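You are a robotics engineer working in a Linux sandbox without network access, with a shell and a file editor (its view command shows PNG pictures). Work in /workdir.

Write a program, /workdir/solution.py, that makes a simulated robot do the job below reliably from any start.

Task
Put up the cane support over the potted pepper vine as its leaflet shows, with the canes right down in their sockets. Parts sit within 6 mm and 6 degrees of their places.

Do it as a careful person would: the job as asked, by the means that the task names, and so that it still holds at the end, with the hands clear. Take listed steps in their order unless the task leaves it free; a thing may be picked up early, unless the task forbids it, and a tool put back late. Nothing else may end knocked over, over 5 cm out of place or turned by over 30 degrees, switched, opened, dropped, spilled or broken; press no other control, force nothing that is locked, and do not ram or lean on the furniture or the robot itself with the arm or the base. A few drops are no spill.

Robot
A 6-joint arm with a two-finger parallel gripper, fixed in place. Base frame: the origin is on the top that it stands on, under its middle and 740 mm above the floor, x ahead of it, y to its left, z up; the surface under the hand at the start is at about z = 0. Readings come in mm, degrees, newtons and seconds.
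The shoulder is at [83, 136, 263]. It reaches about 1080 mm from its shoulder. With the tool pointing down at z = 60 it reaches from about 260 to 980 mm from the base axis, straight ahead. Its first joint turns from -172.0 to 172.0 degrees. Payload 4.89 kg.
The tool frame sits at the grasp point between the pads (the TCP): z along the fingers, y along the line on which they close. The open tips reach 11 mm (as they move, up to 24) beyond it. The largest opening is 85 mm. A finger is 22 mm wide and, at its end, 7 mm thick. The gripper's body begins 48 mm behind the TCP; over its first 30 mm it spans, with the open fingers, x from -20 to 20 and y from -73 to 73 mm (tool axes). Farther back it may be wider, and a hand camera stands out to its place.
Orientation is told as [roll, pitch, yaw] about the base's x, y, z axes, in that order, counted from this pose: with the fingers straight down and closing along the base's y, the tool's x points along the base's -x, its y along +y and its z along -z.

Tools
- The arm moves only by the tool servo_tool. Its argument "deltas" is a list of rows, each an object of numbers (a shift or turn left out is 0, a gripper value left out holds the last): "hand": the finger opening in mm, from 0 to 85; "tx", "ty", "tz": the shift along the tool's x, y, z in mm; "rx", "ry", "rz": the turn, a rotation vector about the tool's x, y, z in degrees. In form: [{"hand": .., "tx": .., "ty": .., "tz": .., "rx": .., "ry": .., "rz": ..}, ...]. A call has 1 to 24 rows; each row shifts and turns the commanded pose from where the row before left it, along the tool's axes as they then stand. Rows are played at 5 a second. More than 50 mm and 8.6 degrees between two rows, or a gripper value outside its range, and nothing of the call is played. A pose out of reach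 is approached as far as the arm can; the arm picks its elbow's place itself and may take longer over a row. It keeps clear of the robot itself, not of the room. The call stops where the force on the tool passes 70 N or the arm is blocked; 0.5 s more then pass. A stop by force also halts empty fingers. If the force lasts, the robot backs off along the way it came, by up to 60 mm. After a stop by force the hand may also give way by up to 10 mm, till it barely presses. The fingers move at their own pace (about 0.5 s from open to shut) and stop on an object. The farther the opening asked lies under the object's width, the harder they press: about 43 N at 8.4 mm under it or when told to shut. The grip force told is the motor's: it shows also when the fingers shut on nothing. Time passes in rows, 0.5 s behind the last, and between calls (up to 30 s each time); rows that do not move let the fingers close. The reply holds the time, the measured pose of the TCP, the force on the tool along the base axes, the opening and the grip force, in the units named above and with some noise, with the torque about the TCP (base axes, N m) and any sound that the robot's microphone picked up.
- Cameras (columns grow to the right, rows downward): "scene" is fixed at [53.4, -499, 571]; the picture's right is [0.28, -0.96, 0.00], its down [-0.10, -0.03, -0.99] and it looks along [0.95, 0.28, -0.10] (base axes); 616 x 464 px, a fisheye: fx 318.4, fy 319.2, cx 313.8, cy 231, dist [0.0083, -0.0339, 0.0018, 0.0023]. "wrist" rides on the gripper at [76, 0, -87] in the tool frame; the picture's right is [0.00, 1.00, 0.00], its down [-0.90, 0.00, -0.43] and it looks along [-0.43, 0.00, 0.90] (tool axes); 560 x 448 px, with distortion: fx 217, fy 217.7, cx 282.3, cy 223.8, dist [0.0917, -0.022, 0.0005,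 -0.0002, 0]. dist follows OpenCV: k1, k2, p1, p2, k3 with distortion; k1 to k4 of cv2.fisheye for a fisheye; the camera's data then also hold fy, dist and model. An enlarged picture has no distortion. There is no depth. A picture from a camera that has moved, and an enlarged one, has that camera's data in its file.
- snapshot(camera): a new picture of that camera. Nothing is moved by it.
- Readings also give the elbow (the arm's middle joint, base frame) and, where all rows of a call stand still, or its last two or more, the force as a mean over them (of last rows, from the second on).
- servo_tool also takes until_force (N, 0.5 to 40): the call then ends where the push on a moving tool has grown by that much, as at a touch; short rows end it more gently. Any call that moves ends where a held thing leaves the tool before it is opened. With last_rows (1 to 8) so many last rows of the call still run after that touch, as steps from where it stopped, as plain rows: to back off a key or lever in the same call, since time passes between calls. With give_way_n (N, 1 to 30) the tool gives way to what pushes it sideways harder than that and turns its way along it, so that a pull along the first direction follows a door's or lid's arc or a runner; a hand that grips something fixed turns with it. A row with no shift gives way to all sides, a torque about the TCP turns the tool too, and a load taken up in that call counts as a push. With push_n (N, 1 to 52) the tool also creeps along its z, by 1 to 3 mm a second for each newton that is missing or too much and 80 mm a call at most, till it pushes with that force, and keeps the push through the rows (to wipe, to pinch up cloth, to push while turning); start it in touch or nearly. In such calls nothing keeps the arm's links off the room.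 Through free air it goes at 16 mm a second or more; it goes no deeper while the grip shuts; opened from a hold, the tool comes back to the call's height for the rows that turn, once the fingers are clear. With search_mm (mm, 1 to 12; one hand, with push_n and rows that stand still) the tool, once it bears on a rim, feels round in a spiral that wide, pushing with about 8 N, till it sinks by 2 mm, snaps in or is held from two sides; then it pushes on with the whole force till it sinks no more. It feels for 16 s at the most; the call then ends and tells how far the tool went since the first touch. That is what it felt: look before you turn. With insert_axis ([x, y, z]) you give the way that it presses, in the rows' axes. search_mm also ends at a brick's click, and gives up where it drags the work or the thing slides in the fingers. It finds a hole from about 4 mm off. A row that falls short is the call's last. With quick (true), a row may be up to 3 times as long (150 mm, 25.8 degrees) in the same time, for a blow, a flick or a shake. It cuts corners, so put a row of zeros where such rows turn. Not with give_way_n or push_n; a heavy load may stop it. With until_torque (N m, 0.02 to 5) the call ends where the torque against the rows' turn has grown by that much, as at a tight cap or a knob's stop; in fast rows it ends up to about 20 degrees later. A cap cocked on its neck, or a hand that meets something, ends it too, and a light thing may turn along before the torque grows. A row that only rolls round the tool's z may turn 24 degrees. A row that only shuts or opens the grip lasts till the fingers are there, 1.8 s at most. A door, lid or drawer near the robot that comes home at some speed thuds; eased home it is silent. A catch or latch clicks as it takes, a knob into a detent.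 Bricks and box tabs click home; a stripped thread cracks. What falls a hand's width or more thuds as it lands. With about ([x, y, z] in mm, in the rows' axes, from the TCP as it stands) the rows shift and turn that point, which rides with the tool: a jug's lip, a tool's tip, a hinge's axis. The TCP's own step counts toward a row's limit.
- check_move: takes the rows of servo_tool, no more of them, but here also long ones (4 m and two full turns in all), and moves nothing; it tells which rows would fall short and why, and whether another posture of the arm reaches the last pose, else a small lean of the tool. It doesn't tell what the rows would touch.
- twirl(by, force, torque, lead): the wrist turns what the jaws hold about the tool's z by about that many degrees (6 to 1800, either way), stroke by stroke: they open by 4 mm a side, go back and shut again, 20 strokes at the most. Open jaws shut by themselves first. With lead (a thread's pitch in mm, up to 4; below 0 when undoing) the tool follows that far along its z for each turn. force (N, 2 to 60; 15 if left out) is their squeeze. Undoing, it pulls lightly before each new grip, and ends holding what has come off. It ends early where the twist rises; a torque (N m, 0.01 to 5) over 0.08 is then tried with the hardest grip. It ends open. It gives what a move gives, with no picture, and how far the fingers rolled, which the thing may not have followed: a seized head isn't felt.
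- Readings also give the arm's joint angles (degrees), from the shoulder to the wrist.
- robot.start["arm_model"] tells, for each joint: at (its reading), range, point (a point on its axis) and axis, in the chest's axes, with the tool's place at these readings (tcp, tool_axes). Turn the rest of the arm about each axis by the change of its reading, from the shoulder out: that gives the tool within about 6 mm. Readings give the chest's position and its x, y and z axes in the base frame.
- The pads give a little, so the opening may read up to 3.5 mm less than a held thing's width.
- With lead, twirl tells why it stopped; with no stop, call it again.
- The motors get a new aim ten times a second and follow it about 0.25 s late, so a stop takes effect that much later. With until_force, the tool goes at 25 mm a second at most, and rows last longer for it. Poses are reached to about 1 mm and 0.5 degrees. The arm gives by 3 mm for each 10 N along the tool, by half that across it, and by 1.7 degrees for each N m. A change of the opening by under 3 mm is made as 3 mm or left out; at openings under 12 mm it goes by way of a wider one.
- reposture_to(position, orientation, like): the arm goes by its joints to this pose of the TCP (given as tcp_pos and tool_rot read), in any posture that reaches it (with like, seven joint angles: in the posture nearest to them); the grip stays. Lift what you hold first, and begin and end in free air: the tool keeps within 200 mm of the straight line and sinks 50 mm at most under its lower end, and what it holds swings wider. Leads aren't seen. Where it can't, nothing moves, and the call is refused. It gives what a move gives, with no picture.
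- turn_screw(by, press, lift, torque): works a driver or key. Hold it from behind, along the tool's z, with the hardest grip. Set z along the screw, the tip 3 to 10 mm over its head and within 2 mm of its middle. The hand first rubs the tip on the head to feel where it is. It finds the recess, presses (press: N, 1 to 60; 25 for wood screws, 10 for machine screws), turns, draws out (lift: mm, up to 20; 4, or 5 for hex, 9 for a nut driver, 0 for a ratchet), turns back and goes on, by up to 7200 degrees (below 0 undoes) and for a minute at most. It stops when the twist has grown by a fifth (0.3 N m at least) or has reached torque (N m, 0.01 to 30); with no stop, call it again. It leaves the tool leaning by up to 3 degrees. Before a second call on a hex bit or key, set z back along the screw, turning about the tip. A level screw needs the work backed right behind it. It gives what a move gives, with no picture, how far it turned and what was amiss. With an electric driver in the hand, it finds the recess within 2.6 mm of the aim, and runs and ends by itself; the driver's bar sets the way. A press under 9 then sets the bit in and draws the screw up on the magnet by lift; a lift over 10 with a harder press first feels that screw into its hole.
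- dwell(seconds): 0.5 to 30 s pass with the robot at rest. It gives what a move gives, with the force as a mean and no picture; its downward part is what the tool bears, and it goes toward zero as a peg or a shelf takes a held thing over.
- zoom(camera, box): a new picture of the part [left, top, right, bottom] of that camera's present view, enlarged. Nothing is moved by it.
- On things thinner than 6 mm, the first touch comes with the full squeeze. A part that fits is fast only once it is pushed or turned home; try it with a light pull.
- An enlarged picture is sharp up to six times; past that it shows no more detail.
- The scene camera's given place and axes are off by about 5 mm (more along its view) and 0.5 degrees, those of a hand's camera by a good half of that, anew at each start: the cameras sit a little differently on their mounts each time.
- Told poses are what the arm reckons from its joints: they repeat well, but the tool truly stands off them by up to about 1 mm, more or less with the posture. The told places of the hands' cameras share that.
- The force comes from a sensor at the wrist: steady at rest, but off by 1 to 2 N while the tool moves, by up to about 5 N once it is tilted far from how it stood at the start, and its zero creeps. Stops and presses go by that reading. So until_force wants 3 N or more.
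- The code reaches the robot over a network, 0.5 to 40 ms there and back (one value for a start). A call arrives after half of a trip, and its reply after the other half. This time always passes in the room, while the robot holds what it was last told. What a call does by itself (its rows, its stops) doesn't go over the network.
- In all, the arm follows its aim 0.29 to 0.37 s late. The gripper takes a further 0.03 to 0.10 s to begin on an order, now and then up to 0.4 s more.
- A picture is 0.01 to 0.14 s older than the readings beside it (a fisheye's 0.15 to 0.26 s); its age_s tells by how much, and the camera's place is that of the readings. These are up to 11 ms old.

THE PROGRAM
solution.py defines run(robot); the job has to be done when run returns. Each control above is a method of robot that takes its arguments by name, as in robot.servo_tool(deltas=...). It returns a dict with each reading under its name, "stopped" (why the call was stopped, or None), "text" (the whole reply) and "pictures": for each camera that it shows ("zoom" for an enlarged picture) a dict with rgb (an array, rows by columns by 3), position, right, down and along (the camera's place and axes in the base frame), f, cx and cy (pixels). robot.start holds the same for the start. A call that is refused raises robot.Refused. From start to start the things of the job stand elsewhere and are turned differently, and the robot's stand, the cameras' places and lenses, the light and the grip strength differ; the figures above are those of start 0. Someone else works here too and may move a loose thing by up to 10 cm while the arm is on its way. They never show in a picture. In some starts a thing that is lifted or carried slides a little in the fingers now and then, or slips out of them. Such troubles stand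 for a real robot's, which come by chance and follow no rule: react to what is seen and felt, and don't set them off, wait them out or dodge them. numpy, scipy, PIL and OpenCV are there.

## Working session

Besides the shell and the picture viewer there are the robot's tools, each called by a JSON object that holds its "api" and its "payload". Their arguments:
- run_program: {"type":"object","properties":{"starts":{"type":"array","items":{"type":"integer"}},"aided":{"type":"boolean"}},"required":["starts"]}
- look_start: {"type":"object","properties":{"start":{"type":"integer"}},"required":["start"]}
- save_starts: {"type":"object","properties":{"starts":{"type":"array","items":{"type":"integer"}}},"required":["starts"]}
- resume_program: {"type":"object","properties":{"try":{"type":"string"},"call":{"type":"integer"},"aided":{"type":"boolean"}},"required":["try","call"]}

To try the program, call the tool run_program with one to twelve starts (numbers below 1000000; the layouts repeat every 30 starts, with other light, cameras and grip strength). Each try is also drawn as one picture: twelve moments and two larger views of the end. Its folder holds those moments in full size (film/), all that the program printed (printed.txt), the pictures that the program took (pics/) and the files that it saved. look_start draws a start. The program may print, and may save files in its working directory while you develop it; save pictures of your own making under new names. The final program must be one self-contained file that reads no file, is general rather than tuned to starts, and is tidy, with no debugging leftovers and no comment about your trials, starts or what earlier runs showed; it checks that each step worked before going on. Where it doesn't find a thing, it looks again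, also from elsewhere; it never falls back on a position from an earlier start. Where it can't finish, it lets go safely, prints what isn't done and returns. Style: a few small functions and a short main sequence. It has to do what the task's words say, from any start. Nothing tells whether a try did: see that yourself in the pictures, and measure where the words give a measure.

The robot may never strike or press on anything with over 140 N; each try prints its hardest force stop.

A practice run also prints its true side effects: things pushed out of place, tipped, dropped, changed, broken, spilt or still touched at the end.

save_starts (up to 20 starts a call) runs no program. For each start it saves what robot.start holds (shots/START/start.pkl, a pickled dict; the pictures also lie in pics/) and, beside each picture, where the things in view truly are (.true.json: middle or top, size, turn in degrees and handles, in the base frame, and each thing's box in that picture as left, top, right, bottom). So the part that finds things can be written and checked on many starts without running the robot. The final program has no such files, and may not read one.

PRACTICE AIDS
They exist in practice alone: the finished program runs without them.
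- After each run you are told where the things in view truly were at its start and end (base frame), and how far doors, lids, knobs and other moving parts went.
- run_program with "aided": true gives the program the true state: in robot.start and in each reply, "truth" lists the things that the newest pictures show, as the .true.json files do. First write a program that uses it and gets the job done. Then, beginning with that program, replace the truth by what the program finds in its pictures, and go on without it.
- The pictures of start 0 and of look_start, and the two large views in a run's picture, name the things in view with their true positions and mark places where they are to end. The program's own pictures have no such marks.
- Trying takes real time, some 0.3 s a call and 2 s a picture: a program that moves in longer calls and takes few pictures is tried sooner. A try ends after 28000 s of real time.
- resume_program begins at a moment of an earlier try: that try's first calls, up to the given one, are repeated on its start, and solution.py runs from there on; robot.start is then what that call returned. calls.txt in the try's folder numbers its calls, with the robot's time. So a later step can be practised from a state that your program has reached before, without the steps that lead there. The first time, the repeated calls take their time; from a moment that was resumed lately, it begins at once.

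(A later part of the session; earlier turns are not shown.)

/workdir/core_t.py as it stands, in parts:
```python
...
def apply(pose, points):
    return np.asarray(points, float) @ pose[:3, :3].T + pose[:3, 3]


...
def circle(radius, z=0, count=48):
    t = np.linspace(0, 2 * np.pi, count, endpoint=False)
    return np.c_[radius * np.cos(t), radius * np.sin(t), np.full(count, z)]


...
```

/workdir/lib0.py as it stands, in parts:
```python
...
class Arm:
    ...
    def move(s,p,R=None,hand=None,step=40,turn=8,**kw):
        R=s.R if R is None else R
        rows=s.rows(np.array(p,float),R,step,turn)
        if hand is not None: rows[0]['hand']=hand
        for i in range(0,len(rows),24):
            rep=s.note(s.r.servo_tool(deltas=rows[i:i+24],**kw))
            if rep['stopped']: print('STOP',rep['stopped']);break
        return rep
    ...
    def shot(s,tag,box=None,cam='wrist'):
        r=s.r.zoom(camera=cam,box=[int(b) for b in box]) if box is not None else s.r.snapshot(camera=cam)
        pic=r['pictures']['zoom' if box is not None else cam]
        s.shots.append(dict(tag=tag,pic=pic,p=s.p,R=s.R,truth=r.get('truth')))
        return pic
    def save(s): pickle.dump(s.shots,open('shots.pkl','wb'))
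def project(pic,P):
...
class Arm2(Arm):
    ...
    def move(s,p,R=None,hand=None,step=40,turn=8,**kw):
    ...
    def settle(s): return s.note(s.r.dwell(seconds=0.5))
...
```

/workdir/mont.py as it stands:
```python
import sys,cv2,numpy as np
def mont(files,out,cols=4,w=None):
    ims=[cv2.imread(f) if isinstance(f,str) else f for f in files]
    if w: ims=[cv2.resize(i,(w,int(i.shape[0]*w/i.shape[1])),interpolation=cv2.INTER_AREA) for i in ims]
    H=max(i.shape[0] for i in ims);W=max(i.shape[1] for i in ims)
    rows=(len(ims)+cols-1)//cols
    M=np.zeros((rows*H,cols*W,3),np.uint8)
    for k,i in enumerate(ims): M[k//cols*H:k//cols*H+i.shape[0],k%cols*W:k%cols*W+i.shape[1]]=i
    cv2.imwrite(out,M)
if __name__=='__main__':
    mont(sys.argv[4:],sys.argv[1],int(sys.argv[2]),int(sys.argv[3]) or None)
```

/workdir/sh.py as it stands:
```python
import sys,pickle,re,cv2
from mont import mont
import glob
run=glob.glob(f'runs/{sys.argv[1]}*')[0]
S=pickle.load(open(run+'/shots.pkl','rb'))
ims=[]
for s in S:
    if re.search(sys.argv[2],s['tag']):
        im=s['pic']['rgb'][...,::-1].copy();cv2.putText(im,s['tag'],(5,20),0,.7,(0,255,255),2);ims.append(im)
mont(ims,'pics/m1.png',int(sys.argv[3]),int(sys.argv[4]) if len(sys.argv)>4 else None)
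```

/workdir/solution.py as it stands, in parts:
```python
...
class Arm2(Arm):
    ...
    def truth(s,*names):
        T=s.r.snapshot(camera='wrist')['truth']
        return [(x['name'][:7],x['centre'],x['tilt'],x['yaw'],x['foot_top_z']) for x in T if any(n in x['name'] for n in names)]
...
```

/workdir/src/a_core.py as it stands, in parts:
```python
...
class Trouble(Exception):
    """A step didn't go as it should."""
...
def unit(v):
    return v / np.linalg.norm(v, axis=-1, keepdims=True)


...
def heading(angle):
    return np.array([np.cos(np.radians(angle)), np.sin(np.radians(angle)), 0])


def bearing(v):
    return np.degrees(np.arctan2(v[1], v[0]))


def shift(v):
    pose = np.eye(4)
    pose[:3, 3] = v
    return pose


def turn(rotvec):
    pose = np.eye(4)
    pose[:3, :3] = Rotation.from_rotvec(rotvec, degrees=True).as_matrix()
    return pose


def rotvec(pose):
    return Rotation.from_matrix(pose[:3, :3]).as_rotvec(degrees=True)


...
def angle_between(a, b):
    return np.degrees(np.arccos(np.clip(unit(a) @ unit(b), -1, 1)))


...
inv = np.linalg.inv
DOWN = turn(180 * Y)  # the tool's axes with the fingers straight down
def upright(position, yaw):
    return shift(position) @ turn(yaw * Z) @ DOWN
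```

```bash
cd /workdir; cat lib0.py > solution.py; cat >> solution.py <<'E'
def run(robot):
    a=Arm2(robot)
    print(robot.start['tcp_pos'],robot.start['tool_rot'])
    a.move([638.5,-300.8,220],step=20)
    for z in (200,185,175,170,165,160,155,150):
        r=a.move([638.5,-300.8,z],step=3);a.settle()
        sc=a.shot('s%d'%z,None,'scene');u,v=project(sc,[475,-241,290]);v=min(v,464-41)
        T=a.shots[-1]['truth']
        print(z,r['stopped'],a.rep['tcp_pos'],a.rep['tool_rot'],a.rep['joint angles'],[(x['tilt'],x['foot_top_z']) for x in T if 'bamboo' in x['name']])
        if z in (185,165,150): a.shot('z%d'%z,[u-50,v-40,u+50,v+40],'scene')
        if r['stopped']:break
    a.save()
E
```

```text
(no output)
```

{"api": "resume_program", "payload": {"try": "015_start27", "call": 93, "aided": true}}

```text
start 27: the program ran to its end; ended at 140 s after 28 calls; force stops 0; side effects: none; picture: runs/018_start27/film.png
truly, at the start (base frame, mm): pepper vine pot middle [475.0, -241.0, 84.0], turned 176.0 degrees; bamboo cane middle [755.0, -171.0, 120.0], turned -174.0 degrees; bamboo cane middle [762.0, -235.0, 120.0], turned -174.0 degrees; bamboo cane middle [768.0, -300.0, 120.0], turned -174.0 degrees; large rattan hoop middle [276.0, -270.0, 16.0], turned -173.0 degrees; small rattan hoop middle [639.0, -304.0, 16.0], turned -167.0 degrees; clay cane cap middle [630.0, -83.0, 17.0], turned -21.0 degrees; large hoop rest middle [276.0, -270.0, 6.0], turned -173.0 degrees; small hoop rest middle [639.0, -304.0, 6.0], turned -167.0 degrees; pepper vine support leaflet middle [200.0, -487.0, 133.0], turned 180.0 degrees; cane holder middle [762.0, -235.0, 23.0], turned -174.0 degrees
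truly, at the end (base frame, mm): pepper vine pot middle [475.0, -241.0, 84.0], turned 176.0 degrees; bamboo cane middle [472.0, -278.0, 142.0], turned -88.0 degrees; bamboo cane middle [508.0, -225.0, 142.0], turned 37.0 degrees; bamboo cane middle [445.0, -220.0, 142.0], turned 152.0 degrees; large rattan hoop middle [475.0, -241.0, 131.0], turned -154.0 degrees; small rattan hoop middle [639.0, -304.0, 16.0], turned -167.0 degrees; clay cane cap middle [630.0, -83.0, 17.0], turned -21.0 degrees; small hoop rest middle [639.0, -304.0, 6.0], turned -167.0 degrees; cane holder middle [762.0, -235.0, 23.0], turned -174.0 degrees; large hoop rest middle [276.0, -270.0, 6.0], turned -173.0 degrees
[638.6, -301.0, 349.7] [0.2, 30.1, 103.1]
200 None [638.3, -301.0, 199.9] [0.1, 30.1, 103.0] [-31.6, 26.5, 0.0, 107.3, 155.9, 111.0, -138.7] [(13, [29.0, 256.0]), (13, [29.0, 256.0]), (13, [29.0, 256.0])]
185 None [638.6, -301.0, 184.7] [0.1, 30.1, 103.0] [-31.6, 28.1, 0.0, 107.8, 157.9, 111.0, -138.7] [(13, [29.0, 256.0]), (13, [29.0, 256.0]), (13, [29.0, 256.0])]
175 None [638.7, -301.0, 174.7] [0.1, 30.1, 103.0] [-31.6, 29.1, 0.0, 108.1, 159.3, 111.0, -138.7] [(13, [29.0, 256.0]), (13, [29.0, 256.0]), (13, [29.0, 256.0])]
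170 None [638.5, -301.1, 169.9] [0.1, 30.1, 103.0] [-31.6, 29.6, 0.0, 108.3, 160.0, 111.0, -138.7] [(13, [29.0, 256.0]), (13, [29.0, 256.0]), (13, [29.0, 256.0])]
165 None [638.5, -301.1, 164.7] [0.1, 30.1, 103.0] [-31.6, 30.2, 0.0, 108.4, 160.6, 111.0, -138.7] [(13, [29.0, 256.0]), (13, [29.0, 256.0]), (13, [29.0, 256.0])]
160 None [638.8, -301.1, 158.9] [0.1, 30.1, 103.0] [-31.6, 30.8, 0.0, 108.5, 161.4, 111.0, -138.7] [(13, [29.0, 256.0]), (13, [29.0, 256.0]), (13, [29.0, 256.0])]
155 None [638.7, -301.0, 154.2] [0.1, 30.1, 103.0] [-31.6, 31.3, 0.0, 108.6, 162.0, 111.0, -138.7] [(13, [29.0, 256.0]), (13, [29.0, 256.0]), (13, [29.0, 256.0])]
150 None [638.8, -301.4, 149.7] [0.1, 30.1, 103.0] [-31.6, 31.8, 0.0, 108.7, 162.6, 111.0, -138.7] [(13, [29.0, 256.0]), (13, [29.0, 256.0]), (13, [29.0, 256.0])]
```

```bash
cd /workdir; sed -i 's/for z in (200,185,175,170,165,160,155,150):/for z in (150,140,135,130,126,122,118,114,110):/; s/if z in (185,165,150): a.shot/if 0: a.shot/' solution.py
```

```text
(no output)
```

{"api": "resume_program", "payload": {"try": "015_start27", "call": 93, "aided": true}}

```text
start 27: the program ran to its end; ended at 131 s after 7 calls; force stops 0; side effects: none; picture: runs/019_start27/film.png
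truly, at the start (base frame, mm): pepper vine pot middle [475.0, -241.0, 84.0], turned 176.0 degrees; bamboo cane middle [755.0, -171.0, 120.0], turned -174.0 degrees; bamboo cane middle [762.0, -235.0, 120.0], turned -174.0 degrees; bamboo cane middle [768.0, -300.0, 120.0], turned -174.0 degrees; large rattan hoop middle [276.0, -270.0, 16.0], turned -173.0 degrees; small rattan hoop middle [639.0, -304.0, 16.0], turned -167.0 degrees; clay cane cap middle [630.0, -83.0, 17.0], turned -21.0 degrees; large hoop rest middle [276.0, -270.0, 6.0], turned -173.0 degrees; small hoop rest middle [639.0, -304.0, 6.0], turned -167.0 degrees; pepper vine support leaflet middle [200.0, -487.0, 133.0], turned 180.0 degrees; cane holder middle [762.0, -235.0, 23.0], turned -174.0 degrees
truly, at the end (base frame, mm): pepper vine pot middle [475.0, -241.0, 84.0], turned 176.0 degrees; bamboo cane middle [472.0, -278.0, 142.0], turned -88.0 degrees; bamboo cane middle [508.0, -225.0, 142.0], turned 38.0 degrees; bamboo cane middle [445.0, -220.0, 142.0], turned 153.0 degrees; large rattan hoop middle [475.0, -241.0, 131.0], turned -154.0 degrees; small rattan hoop middle [639.0, -304.0, 16.0], turned -167.0 degrees; clay cane cap middle [630.0, -83.0, 17.0], turned -21.0 degrees; small hoop rest middle [639.0, -304.0, 6.0], turned -167.0 degrees; cane holder middle [762.0, -235.0, 23.0], turned -174.0 degrees; large hoop rest middle [276.0, -270.0, 6.0], turned -173.0 degrees
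[638.6, -301.0, 349.7] [0.2, 30.1, 103.1]
150 None [638.1, -300.4, 150.3] [0.1, 30.1, 103.0] [-31.6, 31.7, 0.0, 108.8, 162.6, 111.0, -138.7] [(13, [29.0, 256.0]), (13, [29.0, 256.0]), (13, [29.0, 256.0])]
140 stopped in row 4: the arm was blocked (forearm on something outside); the commanded pose is now the measured one [642.4, -300.8, 161.6] [-0.7, 30.8, 102.5] [-31.4, 30.9, 0.0, 108.5, 162.3, 111.1, -138.5] [(13, [29.0, 256.0]), (13, [29.0, 256.0]), (13, [29.0, 256.0])]
```

```bash
cd /workdir; python3 - <<'E'
import pickle,cv2
from mont import mont
ims=[pickle.load(open(f'shots/{s}/start.pkl','rb'))['pictures']['wrist']['rgb'][...,::-1].copy() for s in (4,20,24,7)]
mont(ims,'pics/m1.png',2,560)
d=pickle.load(open(f'shots/4/start.pkl','rb'))['pictures']['wrist']
print({k:v for k,v in d.items() if k!='rgb'})
S=pickle.load(open('runs/010_start27/shots.pkl','rb'))
for s in S[:3]: print(s['tag'],{k:v for k,v in s['pic'].items() if k!='rgb'})
E
grep -h "stopped" runs/*/printed.txt | cut -c1-10 | head -0; cat lean.py | head -40
```

```text
{'position': array([ 249.1, -367.2,  397.7]), 'right': array([1.2e-03, 1.0e+00, 8.0e-04]), 'down': array([ 0.903 , -0.0014,  0.4296]), 'along': array([ 4.296e-01,  2.000e-04, -9.030e-01]), 'f': 217.0, 'cx': 282.3, 'cy': 223.8, 'fy': 217.7, 'dist': array([ 0.0917, -0.022 ,  0.0005, -0.0002,  0.    ]), 'model': 'radial', 'age_s': 0.114}
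hoverfull0 {'position': array([ 471.6, -299.5,  404.3]), 'right': array([-9.968e-01,  8.000e-02,  2.000e-04]), 'down': array([0.0779, 0.9707, 0.2274]), 'along': array([ 0.0179,  0.2266, -0.9739]), 'f': 217.0, 'cx': 282.3, 'cy': 223.8, 'fy': 217.7, 'dist': array([ 0.0917, -0.022 ,  0.0005, -0.0002,  0.    ]), 'model': 'radial', 'age_s': 0.107}
hover0 {'position': array([ 471.6, -299.5,  404.3]), 'right': array([-9.968e-01,  8.000e-02,  2.000e-04]), 'down': array([0.0779, 0.9707, 0.2274]), 'along': array([ 0.0179,  0.2266, -0.9739]), 'f': 1323.6, 'cx': 281.7, 'cy': 456.3, 'age_s': 0.101}
hoverfull1 {'position': array([ 530. , -215.4,  404. ]), 'right': array([ 4.352e-01, -9.004e-01,  8.000e-04]), 'down': array([-0.8756, -0.4231,  0.233 ]), 'along': array([-0.2094, -0.102 , -0.9725]), 'f': 217.0, 'cx': 282.3, 'cy': 223.8, 'fy': 217.7, 'dist': array([ 0.0917, -0.022 ,  0.0005, -0.0002,  0.    ]), 'model': 'radial', 'age_s': 0.119}
from lib0 import *
from scipy.spatial import cKDTree
def bar(a,b,ry,rx,n=12):
    a,b=np.array(a,float),np.array(b,float);P=[]
    for t in np.linspace(0,1,n):
        for an in np.arange(8)*np.pi/4:
            for x in np.linspace(-rx,rx,4):
                c=a+(b-a)*t;P.append([x,c[0]+ry*np.cos(an),c[1]+ry*np.sin(an)])
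    return np.array(P)
def box(x,y,z,d=4):
    return np.stack(np.meshgrid(*[np.linspace(a,b,int((b-a)/d)+2) for a,b in(x,y,z)]),-1).reshape(-1,3)
def gripper(w):
    h=w/2-3.5
    F=np.vstack([box((-11,11),(3.5+h,10.5+h),(-14,24)),box((-7.5,7.5),(10+h,17.5+h),(-16,18)),bar((13+h,-21),(13,-79),6,18),bar((13+h,-20),(32+h,-26),6,7.5),bar((32+h,-26),(59+h/3,-67-h/2),6,7.5),bar((59+h/3,-67-h/2),(32,-85),6,6)])
    G=np.vstack([F,F*[1,-1,1],box((-55,-30),(-16,16),(-123,-85)),box((64,99),(-14,14),(-117,-85)),box((-12,12),(-30,30),(-104,-55))])
    t=np.arange(36)*np.pi/18
    return np.vstack([G]+[np.c_[37.5*np.cos(t),37.5*np.sin(t),np.full(36,z)] for z in range(-240,-103,8)])
def canes():
    P=[]
    for a in (60,-60,180):
        z=np.arange(84,256,1.5);r=49.7-(z-83.8)*.2126
        P.append(np.c_[r*np.cos(np.radians(a)),r*np.sin(np.radians(a)),z])
    return cKDTree(np.vstack(P))
K=canes()
for name,Rh,zh in(('large',47.5,130),('small',34.5,191)):
    print(name)
    for b in (0,10,15,20,25,30):
        row=[]
        for a in (-50,-40,-30,-20,-10,0,10,20,30,40,50):
            best=(-99,0)
            for phi in (-30,-20,-10,0,10,20,30):
                # pinch at +x; tool y radial
                R=Rot.from_euler('z',phi,degrees=True).as_matrix()@Rot.from_euler('y',b,degrees=True).as_matrix()@rot(0,0,-90)@Rot.from_euler('y',a,degrees=True).as_matrix()
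                c=np.array([Rh*np.cos(np.radians(phi)),Rh*np.sin(np.radians(phi)),zh])
                G=(gripper(7)-[0,0,17])@R.T+c
                G2=(gripper(14)-[0,0,17])@R.T+c
                m=min([K.query(G+[0,0,dz])[0].min() for dz in range(0,130,10)]+[K.query(G2)[0].min()])-4.5
                best=max(best,(m,phi))
            row.append(f'{best[0]:5.1f}/{best[1]:3d}')
        print('b',b,' '.join(row))
```

View /workdir/pics/m1.png

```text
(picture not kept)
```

```bash
cd /workdir; cat > src/b_arm.py <<'E'


# ---------------------------------------------------------------- the arm

class Arm:
    """Moves the tool and knows where the arm's links are."""

    def __init__(self, robot):
        self.robot = robot
        self.read(robot.start)
        self.aim = self.pose
        model = robot.start["arm_model"]
        point = np.array(model["point"]) + robot.start["chest position"]
        self.hub = point[0]
        self.sideways = (point - self.hub) @ model["axis"][1]
        self.upper = np.linalg.norm(np.cross(point[3] - point[1], model["axis"][1]))
        self.fore = np.linalg.norm(point[4] - point[3])
        self.wrist = (point[5] - point[6]) @ model["axis"][5]
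        self.hand = (np.array(model["tcp"]) - model["point"][5]) @ model["axis"][6]
        self.limits = np.delete(model["range"], 2, axis=0) + [4, -4]

    def read(self, reply):
        self.width = reply["width"]
        spin = Rotation.from_euler("xyz", reply["tool_rot"], degrees=True)
        self.pose = shift(reply["tcp_pos"]) @ turn(spin.as_rotvec(degrees=True)) @ DOWN
        if reply["stopped"]:
            self.aim = self.pose
        return reply["stopped"]

    def joints(self, pose):
        """The joint angles for a tool pose; out of reach, the arm is stretched toward it."""
        last = pose[:3, 3] - self.hand * pose[:3, 2] - self.hub
        span = max(np.hypot(*last[:2]), self.sideways[6])
        q1 = bearing(last) - np.degrees(np.arcsin(self.sideways[6] / span))
        ahead, side = heading(q1), heading(q1 + 90)
        link = unit(np.cross(pose[:3, 2], side))
        out, up = (last - self.wrist * link) @ np.c_[ahead, Z]
        a, b, c = self.upper, self.fore, np.hypot(out, up)
        q3, at_shoulder = np.degrees(np.arccos(np.clip(
            [(c * c - a * a - b * b) / (2 * a * b), (a * a + c * c - b * b) / (2 * a * c)], -1, 1)))
        q2 = np.degrees(np.arctan2(out, up)) - at_shoulder
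        q4 = q2 + q3 + np.degrees(np.arctan2(link[2], link @ ahead))
        q6 = np.degrees(np.arctan2(link @ pose[:3, 1], -link @ pose[:3, 0]))
        return np.array([q1, q2, q3, q4, angle_between(pose[:3, 2], side), q6])

    def posture(self, q):
        """The tool pose at these joint angles, and the line of the links from the elbow on."""
        ahead, side = heading(q[0]), heading(q[0] + 90)
        upper, fore, link = (heading(a) @ [Z, ahead, side]
                             for a in (q[1], q[1] + q[2], q[1] + q[2] + 90 - q[3]))
        elbow = self.hub + self.sideways[3] * side + self.upper * upper
        first = elbow + self.fore * fore
        middle = first + (self.sideways[5] - self.sideways[4]) * side
        last = middle + self.wrist * link
        z = heading(q[4]) @ [side, np.cross(side, link), link]
        x = heading(q[5]) @ [-link, np.cross(z, link), z]
        pose = shift(last + self.hand * z)
        pose[:3, :3] = np.c_[x, np.cross(z, x), z]
        return pose, np.array([elbow, first, middle, last])

    def reaches(self, pose):
        q = self.joints(pose)
        return q[2] > MIN_BEND and np.all((self.limits[:, 0] < q) & (q < self.limits[:, 1]))

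    def raised(self, pose, height):
        """The pose taken straight up toward that height, as far as the arm reaches."""
        while pose[2, 3] < height - 1:
            higher = shift(min(10, height - pose[2, 3]) * Z) @ pose
            if self.joints(higher)[2] < MIN_BEND:
                break
            pose = higher
        return pose

    def facing(self, position, twist=0):
        """Fingers down at this place, with the last joint at that angle."""
        return upright(position, self.joints(upright(position, 0))[0] - twist)

    def play(self, corners, step=45, **guard):
        """Goes through the poses in straight lines. Returns why it stopped, if it did."""
        rows, at = [], self.aim
        for corner in corners:
            way, spin = corner[:3, 3] - at[:3, 3], rotvec(inv(at) @ corner)
            count = int(max(np.linalg.norm(way) / step, np.linalg.norm(spin) / 8)) + 1
            for _ in range(count):
                values = np.r_[way @ at[:3, :3], spin] / count
                rows.append(dict(zip(("tx", "ty", "tz", "rx", "ry", "rz"), values.tolist())))
                at = shift(way / count) @ at @ turn(spin / count)
        self.aim = at
        for first in range(0, len(rows), 24):
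            stopped = self.read(self.robot.servo_tool(deltas=rows[first:first + 24], **guard))
            if stopped:
                return stopped

    def move(self, *corners, step=45):
        stopped = self.play(corners, step)
        if stopped:
            raise Trouble(f"a move was stopped ({stopped})")

    def route(self, goal, height):
        """Up to that height, across by the joints, and down to the goal."""
        ends = self.raised(self.aim, height), self.raised(goal, height)
        start, end = map(self.joints, ends)
        way = np.linalg.norm(ends[1][:3, 3] - ends[0][:3, 3])
        count = int(max(way / 38, np.abs(end - start)[[0, 5]].sum() / 7)) + 2
        across = [self.posture(q)[0] for q in np.linspace(start, end, count)[1:-1]]
        return [ends[0], *across, ends[1], goal]

    def grip(self, opening):
        self.read(self.robot.servo_tool(deltas=[{"hand": float(opening)}]))
E
cat >> src/a_core.py <<'E'


MIN_BEND = 20  # of the elbow
E
cat src/a_core.py src/b_arm.py > core_t.py; python3 - <<'E'
from core_t import *
import pickle
class R: pass
for s in (0,9,25):
    r=R(); r.start=pickle.load(open(f'shots/{s}/start.pkl','rb'))
    a=Arm(r); q=a.joints(a.pose); print(q.round(2),r.start['joint angles'],a.hand,a.wrist,a.sideways.round(1))
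    rng=np.random.default_rng(0); e=0
    for k in range(200):
        P=shift([rng.uniform(300,600),rng.uniform(-500,0),rng.uniform(0,400)])@turn(np.r_[rng.uniform(-40,40,2),0])@upright([0,0,0],rng.uniform(-180,180))
        if a.reaches(P):
            e=max(e,abs(a.posture(a.joints(P))[0]-P).max())
    print(e, a.posture(q)[1][0], r.start['elbow'])
E
```

```text
[ -9.46  -8.15 115.27 107.12  90.    -9.46] [-9.5, -8.2, 0.0, 115.3, 107.1, 90.0, -9.4] 242.04939999999996 100.00061 [  0. 138. 138.   7.   7. 134. 134.]
1.9301281419701253 [  1.5186669   16.95351424 683.74095004] [1.1, 17.1, 684.0]
[-101.09   -6.8   106.21   99.5    89.98 -101.09] [-101.1, -6.8, 0.0, 106.2, 99.5, 90.0, -101.1] 242.1379 100.01816000000002 [  0. 138. 138.   7.   7. 134. 134.]
1.9301418161731947 [ 76.50764826  48.16539998 684.90700485] [76.9, 48.1, 685.2]
[-79.27  15.32  86.51 101.83  90.   -79.27] [-79.3, 15.4, 0.0, 86.4, 101.8, 90.0, -79.3] 242.08035999999996 100.06121 [  0. 138. 138.   7.   7. 134. 134.]
1.9303989611205572 [  87.6892809  -109.31776585  672.85360491] [87.9, -110.0, 673.0]
```

```bash
cd /workdir; sed -i 's/\[-link, np.cross(z, link), z\]/[-link, np.cross(link, z), z]/' src/b_arm.py; cat src/a_core.py src/b_arm.py > core_t.py; python3 - <<'E'
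from core_t import *
import pickle
class R: pass
for s in (0,9):
    r=R(); r.start=pickle.load(open(f'shots/{s}/start.pkl','rb'))
    a=Arm(r)
    rng=np.random.default_rng(0); e=0
    for k in range(200):
        P=shift([rng.uniform(300,600),rng.uniform(-500,0),rng.uniform(0,400)])@turn(np.r_[rng.uniform(-40,40,2),0])@upright([0,0,0],rng.uniform(-180,180))
        if a.reaches(P):
            e=max(e,abs(a.posture(a.joints(P))[0]-P).max())
    print(e, a.joints(a.facing([500,-200,400],120)))
E
cat > dev_survey.py <<'E'

import pickle
def run(robot):
    arm=Arm(robot); shots=[]; truth={}
    def keep(tag,r,cam='wrist'):
        shots.append(dict(tag=tag,pic=r['pictures'][cam],pose=arm.pose.copy(),width=arm.width,truth=r.get('truth')))
        for t in r.get('truth',[]): truth[t['name']]=t
    def shot(tag):
        arm.read(robot.dwell(seconds=0.5)); keep(tag,robot.snapshot(camera='wrist'))
    keep('start',robot.start)
    p=arm.pose[:3,3]; r=min(np.hypot(*p[:2]),480)
    here=heading(bearing(p))*r+450*Z
    arm.move(*arm.route(arm.facing(here,arm.joints(arm.pose)[5]),450)); shot('first')
    pot=np.array(truth['pepper vine pot']['centre'])*[1,1,0]+np.r_[np.random.uniform(-8,8,2),0]
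    for tw in (-120,0,120):
        arm.move(*arm.route(arm.facing(pot+450*Z,tw),450)); shot('high')
    for tw in (120,0,-120):
        arm.move(*arm.route(arm.facing(pot+200*Z,tw),200)); shot('low')
    pickle.dump(shots,open('shots.pkl','wb'))
E
cat core_t.py dev_survey.py > solution.py
```

```text
0.04424313085374365 [-40.53516621  -3.34675282  99.97621839  96.62946556  90.
 120.        ]
0.07467706578169953 [-40.54935128  -3.36573311  99.96264229  96.59690918  90.
 120.        ]
```

{"api": "run_program", "payload": {"starts": [120,121,126,129], "aided": true}}

```text
start 120: the program ran to its end; ended at 34 s after 21 calls; force stops 0; side effects: none; picture: runs/020_start120/film.png
truly, at the start (base frame, mm): pepper vine pot middle [468.0, -354.0, 84.0], turned -180.0 degrees; bamboo cane middle [741.0, -224.0, 120.0], turned -171.0 degrees; bamboo cane middle [751.0, -288.0, 120.0], turned -171.0 degrees; bamboo cane middle [762.0, -352.0, 120.0], turned -171.0 degrees; large rattan hoop middle [288.0, -385.0, 16.0], turned -151.0 degrees; small rattan hoop middle [643.0, -416.0, 16.0], turned 174.0 degrees; clay cane cap middle [572.0, -207.0, 17.0], turned -38.0 degrees; pepper vine support leaflet middle [214.0, -583.0, 133.0], turned 180.0 degrees; large hoop rest middle [288.0, -385.0, 6.0], turned -151.0 degrees
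truly, at the end (base frame, mm): pepper vine pot middle [468.0, -354.0, 84.0], turned -180.0 degrees; bamboo cane middle [741.0, -224.0, 120.0], turned -171.0 degrees; bamboo cane middle [751.0, -288.0, 120.0], turned -171.0 degrees; bamboo cane middle [762.0, -352.0, 120.0], turned -171.0 degrees; large rattan hoop middle [288.0, -385.0, 16.0], turned -151.0 degrees; small rattan hoop middle [643.0, -416.0, 16.0], turned 174.0 degrees; clay cane cap middle [572.0, -207.0, 17.0], turned -38.0 degrees; small hoop rest middle [643.0, -416.0, 6.0], turned 174.0 degrees; large hoop rest middle [288.0, -385.0, 6.0], turned -151.0 degrees; cane holder middle [752.0, -288.0, 23.0], turned -171.0 degrees; pepper vine support leaflet middle [214.0, -583.0, 133.0], turned 180.0 degrees

start 121: the program ran to its end; ended at 34 s after 21 calls; force stops 0; side effects: none; picture: runs/020_start121/film.png
truly, at the start (base frame, mm): pepper vine pot middle [329.0, -287.0, 84.0], turned -179.0 degrees; bamboo cane middle [609.0, -123.0, 120.0], turned 178.0 degrees; bamboo cane middle [607.0, -188.0, 120.0], turned 178.0 degrees; bamboo cane middle [604.0, -253.0, 120.0], turned 178.0 degrees; large rattan hoop middle [148.0, -274.0, 16.0], turned -151.0 degrees; small rattan hoop middle [354.0, -478.0, 16.0], turned 151.0 degrees; clay cane cap middle [378.0, -74.0, 17.0], turned -138.0 degrees; cane holder middle [607.0, -188.0, 23.0], turned 178.0 degrees; small hoop rest middle [354.0, -478.0, 6.0], turned 151.0 degrees
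truly, at the end (base frame, mm): pepper vine pot middle [329.0, -287.0, 84.0], turned -179.0 degrees; bamboo cane middle [609.0, -123.0, 120.0], turned 178.0 degrees; bamboo cane middle [607.0, -188.0, 120.0], turned 178.0 degrees; bamboo cane middle [604.0, -253.0, 120.0], turned 178.0 degrees; large rattan hoop middle [148.0, -274.0, 16.0], turned -151.0 degrees; small rattan hoop middle [354.0, -478.0, 16.0], turned 151.0 degrees; clay cane cap middle [378.0, -74.0, 17.0], turned -138.0 degrees; large hoop rest middle [148.0, -274.0, 6.0], turned -151.0 degrees; small hoop rest middle [354.0, -478.0, 6.0], turned 151.0 degrees; cane holder middle [607.0, -188.0, 23.0], turned 178.0 degrees; pepper vine support leaflet middle [50.0, -530.0, 133.0], turned 177.0 degrees

start 126: the program ran to its end; ended at 34 s after 21 calls; force stops 0; side effects: none; picture: runs/020_start126/film.png
truly, at the start (base frame, mm): pepper vine pot middle [507.0, -165.0, 84.0], turned -49.0 degrees; bamboo cane middle [246.0, 21.0, 120.0], turned -63.0 degrees; bamboo cane middle [304.0, 50.0, 120.0], turned -63.0 degrees; bamboo cane middle [362.0, 80.0, 120.0], turned -63.0 degrees; large rattan hoop middle [628.0, -357.0, 16.0], turned -77.0 degrees; small rattan hoop middle [598.0, 20.0, 16.0], turned -76.0 degrees; clay cane cap middle [300.0, -241.0, 17.0], turned 162.0 degrees; small hoop rest middle [598.0, 20.0, 6.0], turned -76.0 degrees; cane holder middle [304.0, 50.0, 23.0], turned -63.0 degrees
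truly, at the end (base frame, mm): pepper vine pot middle [507.0, -165.0, 84.0], turned -49.0 degrees; bamboo cane middle [246.0, 21.0, 120.0], turned -63.0 degrees; bamboo cane middle [304.0, 50.0, 120.0], turned -63.0 degrees; bamboo cane middle [362.0, 80.0, 120.0], turned -63.0 degrees; large rattan hoop middle [628.0, -357.0, 16.0], turned -77.0 degrees; small rattan hoop middle [598.0, 20.0, 16.0], turned -76.0 degrees; clay cane cap middle [300.0, -241.0, 17.0], turned 162.0 degrees; small hoop rest middle [598.0, 20.0, 6.0], turned -76.0 degrees; large hoop rest middle [628.0, -357.0, 6.0], turned -77.0 degrees; cane holder middle [304.0, 50.0, 23.0], turned -63.0 degrees; pepper vine support leaflet middle [912.0, -246.0, 133.0], turned -47.0 degrees

start 129: the program ran to its end; ended at 32 s after 21 calls; force stops 0; side effects: none; picture: runs/020_start129/film.png
truly, at the start (base frame, mm): pepper vine pot middle [310.0, -483.0, 84.0], turned -100.0 degrees; bamboo cane middle [363.0, -193.0, 120.0], turned -86.0 degrees; bamboo cane middle [427.0, -188.0, 120.0], turned -86.0 degrees; bamboo cane middle [492.0, -184.0, 120.0], turned -86.0 degrees; large rattan hoop middle [340.0, -688.0, 16.0], turned -86.0 degrees; small rattan hoop middle [351.0, -301.0, 16.0], turned -108.0 degrees; clay cane cap middle [561.0, -439.0, 17.0], turned 52.0 degrees; large hoop rest middle [340.0, -688.0, 6.0], turned -86.0 degrees
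truly, at the end (base frame, mm): pepper vine pot middle [310.0, -483.0, 84.0], turned -100.0 degrees; bamboo cane middle [363.0, -193.0, 120.0], turned -86.0 degrees; bamboo cane middle [427.0, -188.0, 120.0], turned -86.0 degrees; bamboo cane middle [492.0, -184.0, 120.0], turned -86.0 degrees; large rattan hoop middle [340.0, -688.0, 16.0], turned -86.0 degrees; small rattan hoop middle [351.0, -301.0, 16.0], turned -108.0 degrees; clay cane cap middle [561.0, -439.0, 17.0], turned 52.0 degrees; small hoop rest middle [351.0, -301.0, 6.0], turned -108.0 degrees; large hoop rest middle [340.0, -688.0, 6.0], turned -86.0 degrees; cane holder middle [427.0, -188.0, 23.0], turned -86.0 degrees; pepper vine support leaflet middle [580.0, -741.0, 133.0], turned -87.0 degrees
```

```bash
cd /workdir; python3 sh.py 020_start121 'high|low' 3 480
```

```text
(no output)
```

View /workdir/pics/m1.png

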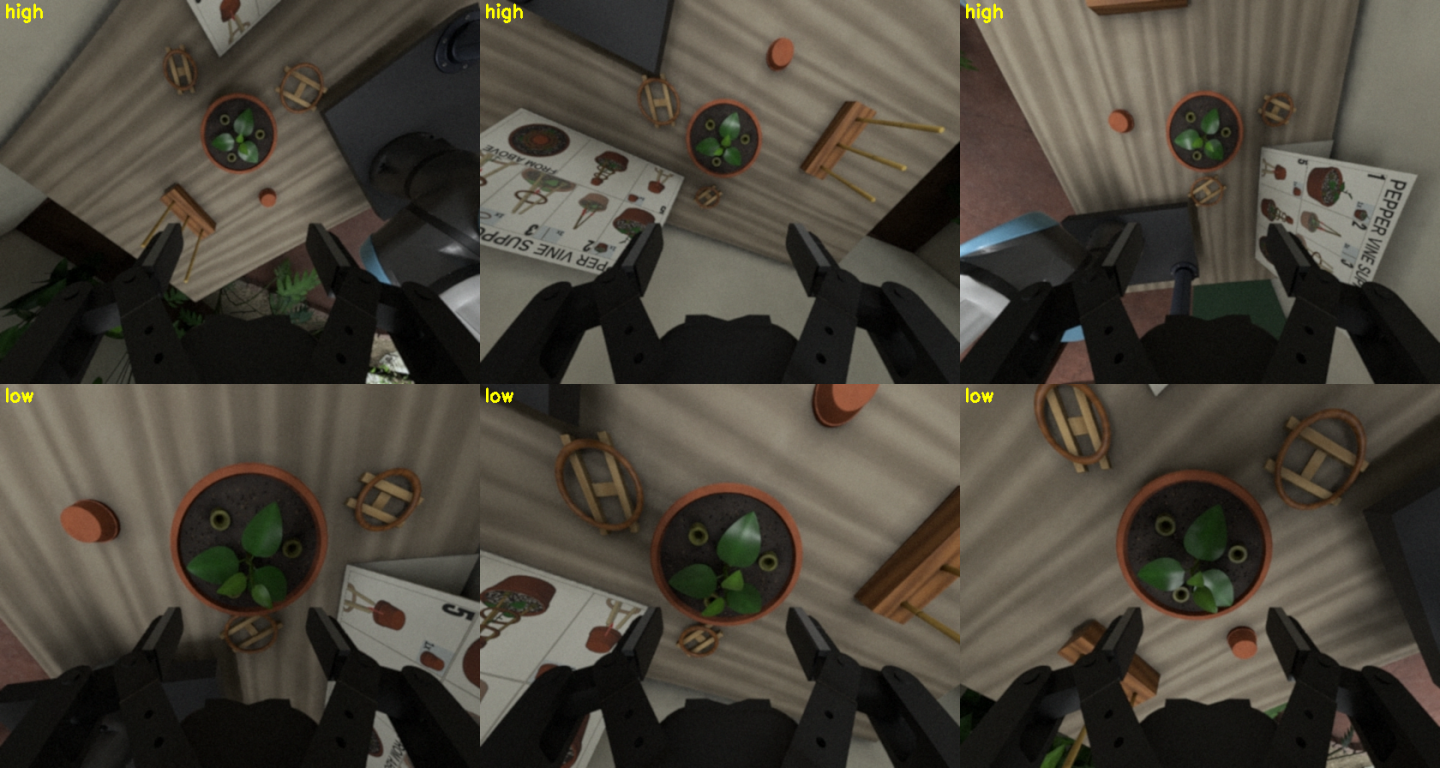

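```bash
cd /workdir; cat > ortho_t.py <<'E'
import pickle,sys,cv2,numpy as np
from lib0 import project
from mont import mont
S=pickle.load(open('runs/020_start121/shots.pkl','rb'))
H=[s for s in S if s['tag']=='high']
def ortho(s,z,x0,x1,y0,y1,k=1):
    xs,ys=np.meshgrid(np.arange(x0,x1,1/k),np.arange(y1,y0,-1/k))
    uv=project(s['pic'],np.dstack([xs,ys,xs*0+z])).astype(np.float32)
    im=cv2.remap(s['pic']['rgb'][...,::-1].copy(),uv[...,0],uv[...,1],cv2.INTER_LINEAR)
    im=(255*(im/255.)**.6).astype(np.uint8)
    for x in range(int(np.ceil(x0/100))*100,x1,100):
        cv2.line(im,(int((x-x0)*k),0),(int((x-x0)*k),2000),(0,255,255),1);cv2.putText(im,str(x),(int((x-x0)*k)+2,12),0,.4,(0,255,255))
    for y in range(int(np.ceil(y0/100))*100,y1,100):
        cv2.line(im,(0,int((y1-y)*k)),(2000,int((y1-y)*k)),(0,255,255),1);cv2.putText(im,str(y),(2,int((y1-y)*k)-2),0,.4,(0,255,255))
    return im
mont([ortho(H[i],100,-250,300,-350,250,.85) for i in range(3)],'pics/m1.png',3,468)
E
python3 ortho_t.py; python3 - <<'E'
import pickle
S=pickle.load(open('/workdir/runs/020_start121/shots.pkl','rb'))
for t in S[3]['truth']:
    if 'leaflet' in t['name'] or 'holder' in t['name']: print(t)
E
```

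```text
(no output)
```

View /workdir/pics/m1.png

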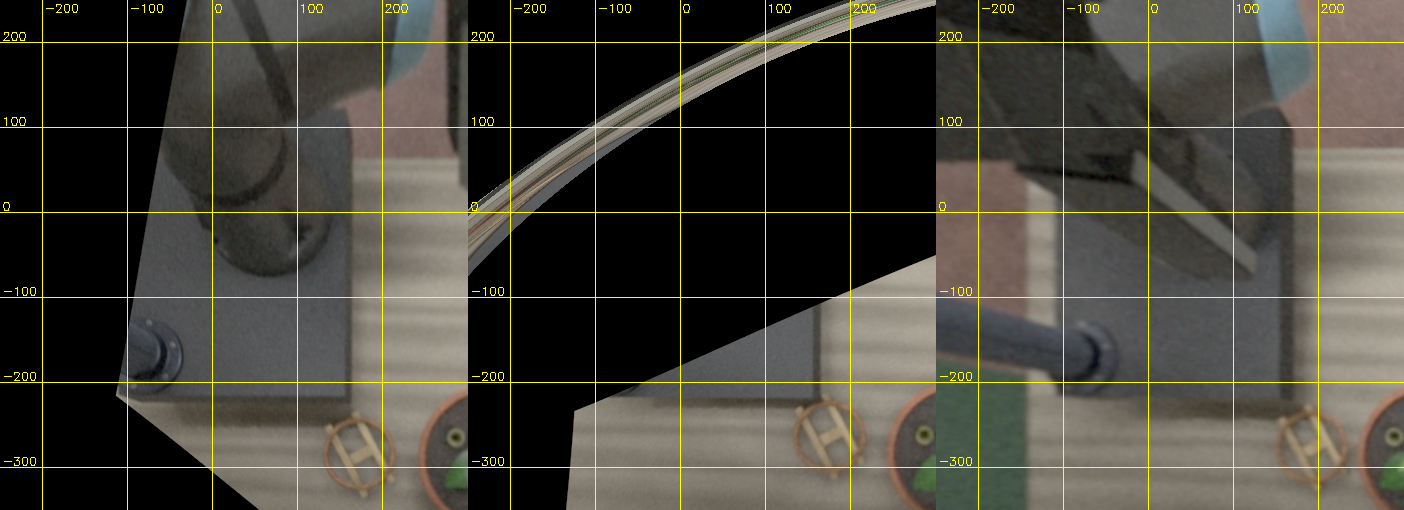

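```bash
cd /workdir; cat > ortho_t.py <<'E'
import pickle,sys,cv2,numpy as np
from lib0 import project
from core_t import *
from mont import mont
ims=[]
for run,idx in (('121',4),('126',2),('129',3),('120',3)):
    S=pickle.load(open(f'runs/020_start{run}/shots.pkl','rb'))
    t=[t for s in S for t in s['truth'] if 'leaflet' in t['name']][0]
    P=shift([*t['centre'][:2],0])@turn(t['yaw']*Z)
    s=S[idx]; im=cv2.resize(s['pic']['rgb'][...,::-1].copy(),None,fx=1.25,fy=1.25)
    def line(a,b,c):
        uv=project(s['pic'],apply(P,np.linspace(a,b,30)))*1.25
        for u,v in uv:
            if abs(u)+abs(v)<3000: cv2.circle(im,(int(u),int(v)),1,c,-1)
    for x in (-210,210):
        line([x,-96,0],[x,96,0],(0,0,255));line([x,96,0],[x,96,265],(0,255,0));line([x,-96,0],[x,96,265],(255,255,0))
    line([-210,-96,0],[210,-96,0],(0,0,255));line([-210,96,265],[210,96,265],(0,255,0));line([-610,96,0],[610,96,0],(255,0,255))
    ims.append(im)
mont(ims,'pics/m1.png',2,700)
E
python3 ortho_t.py
```

```text
(no output)
```

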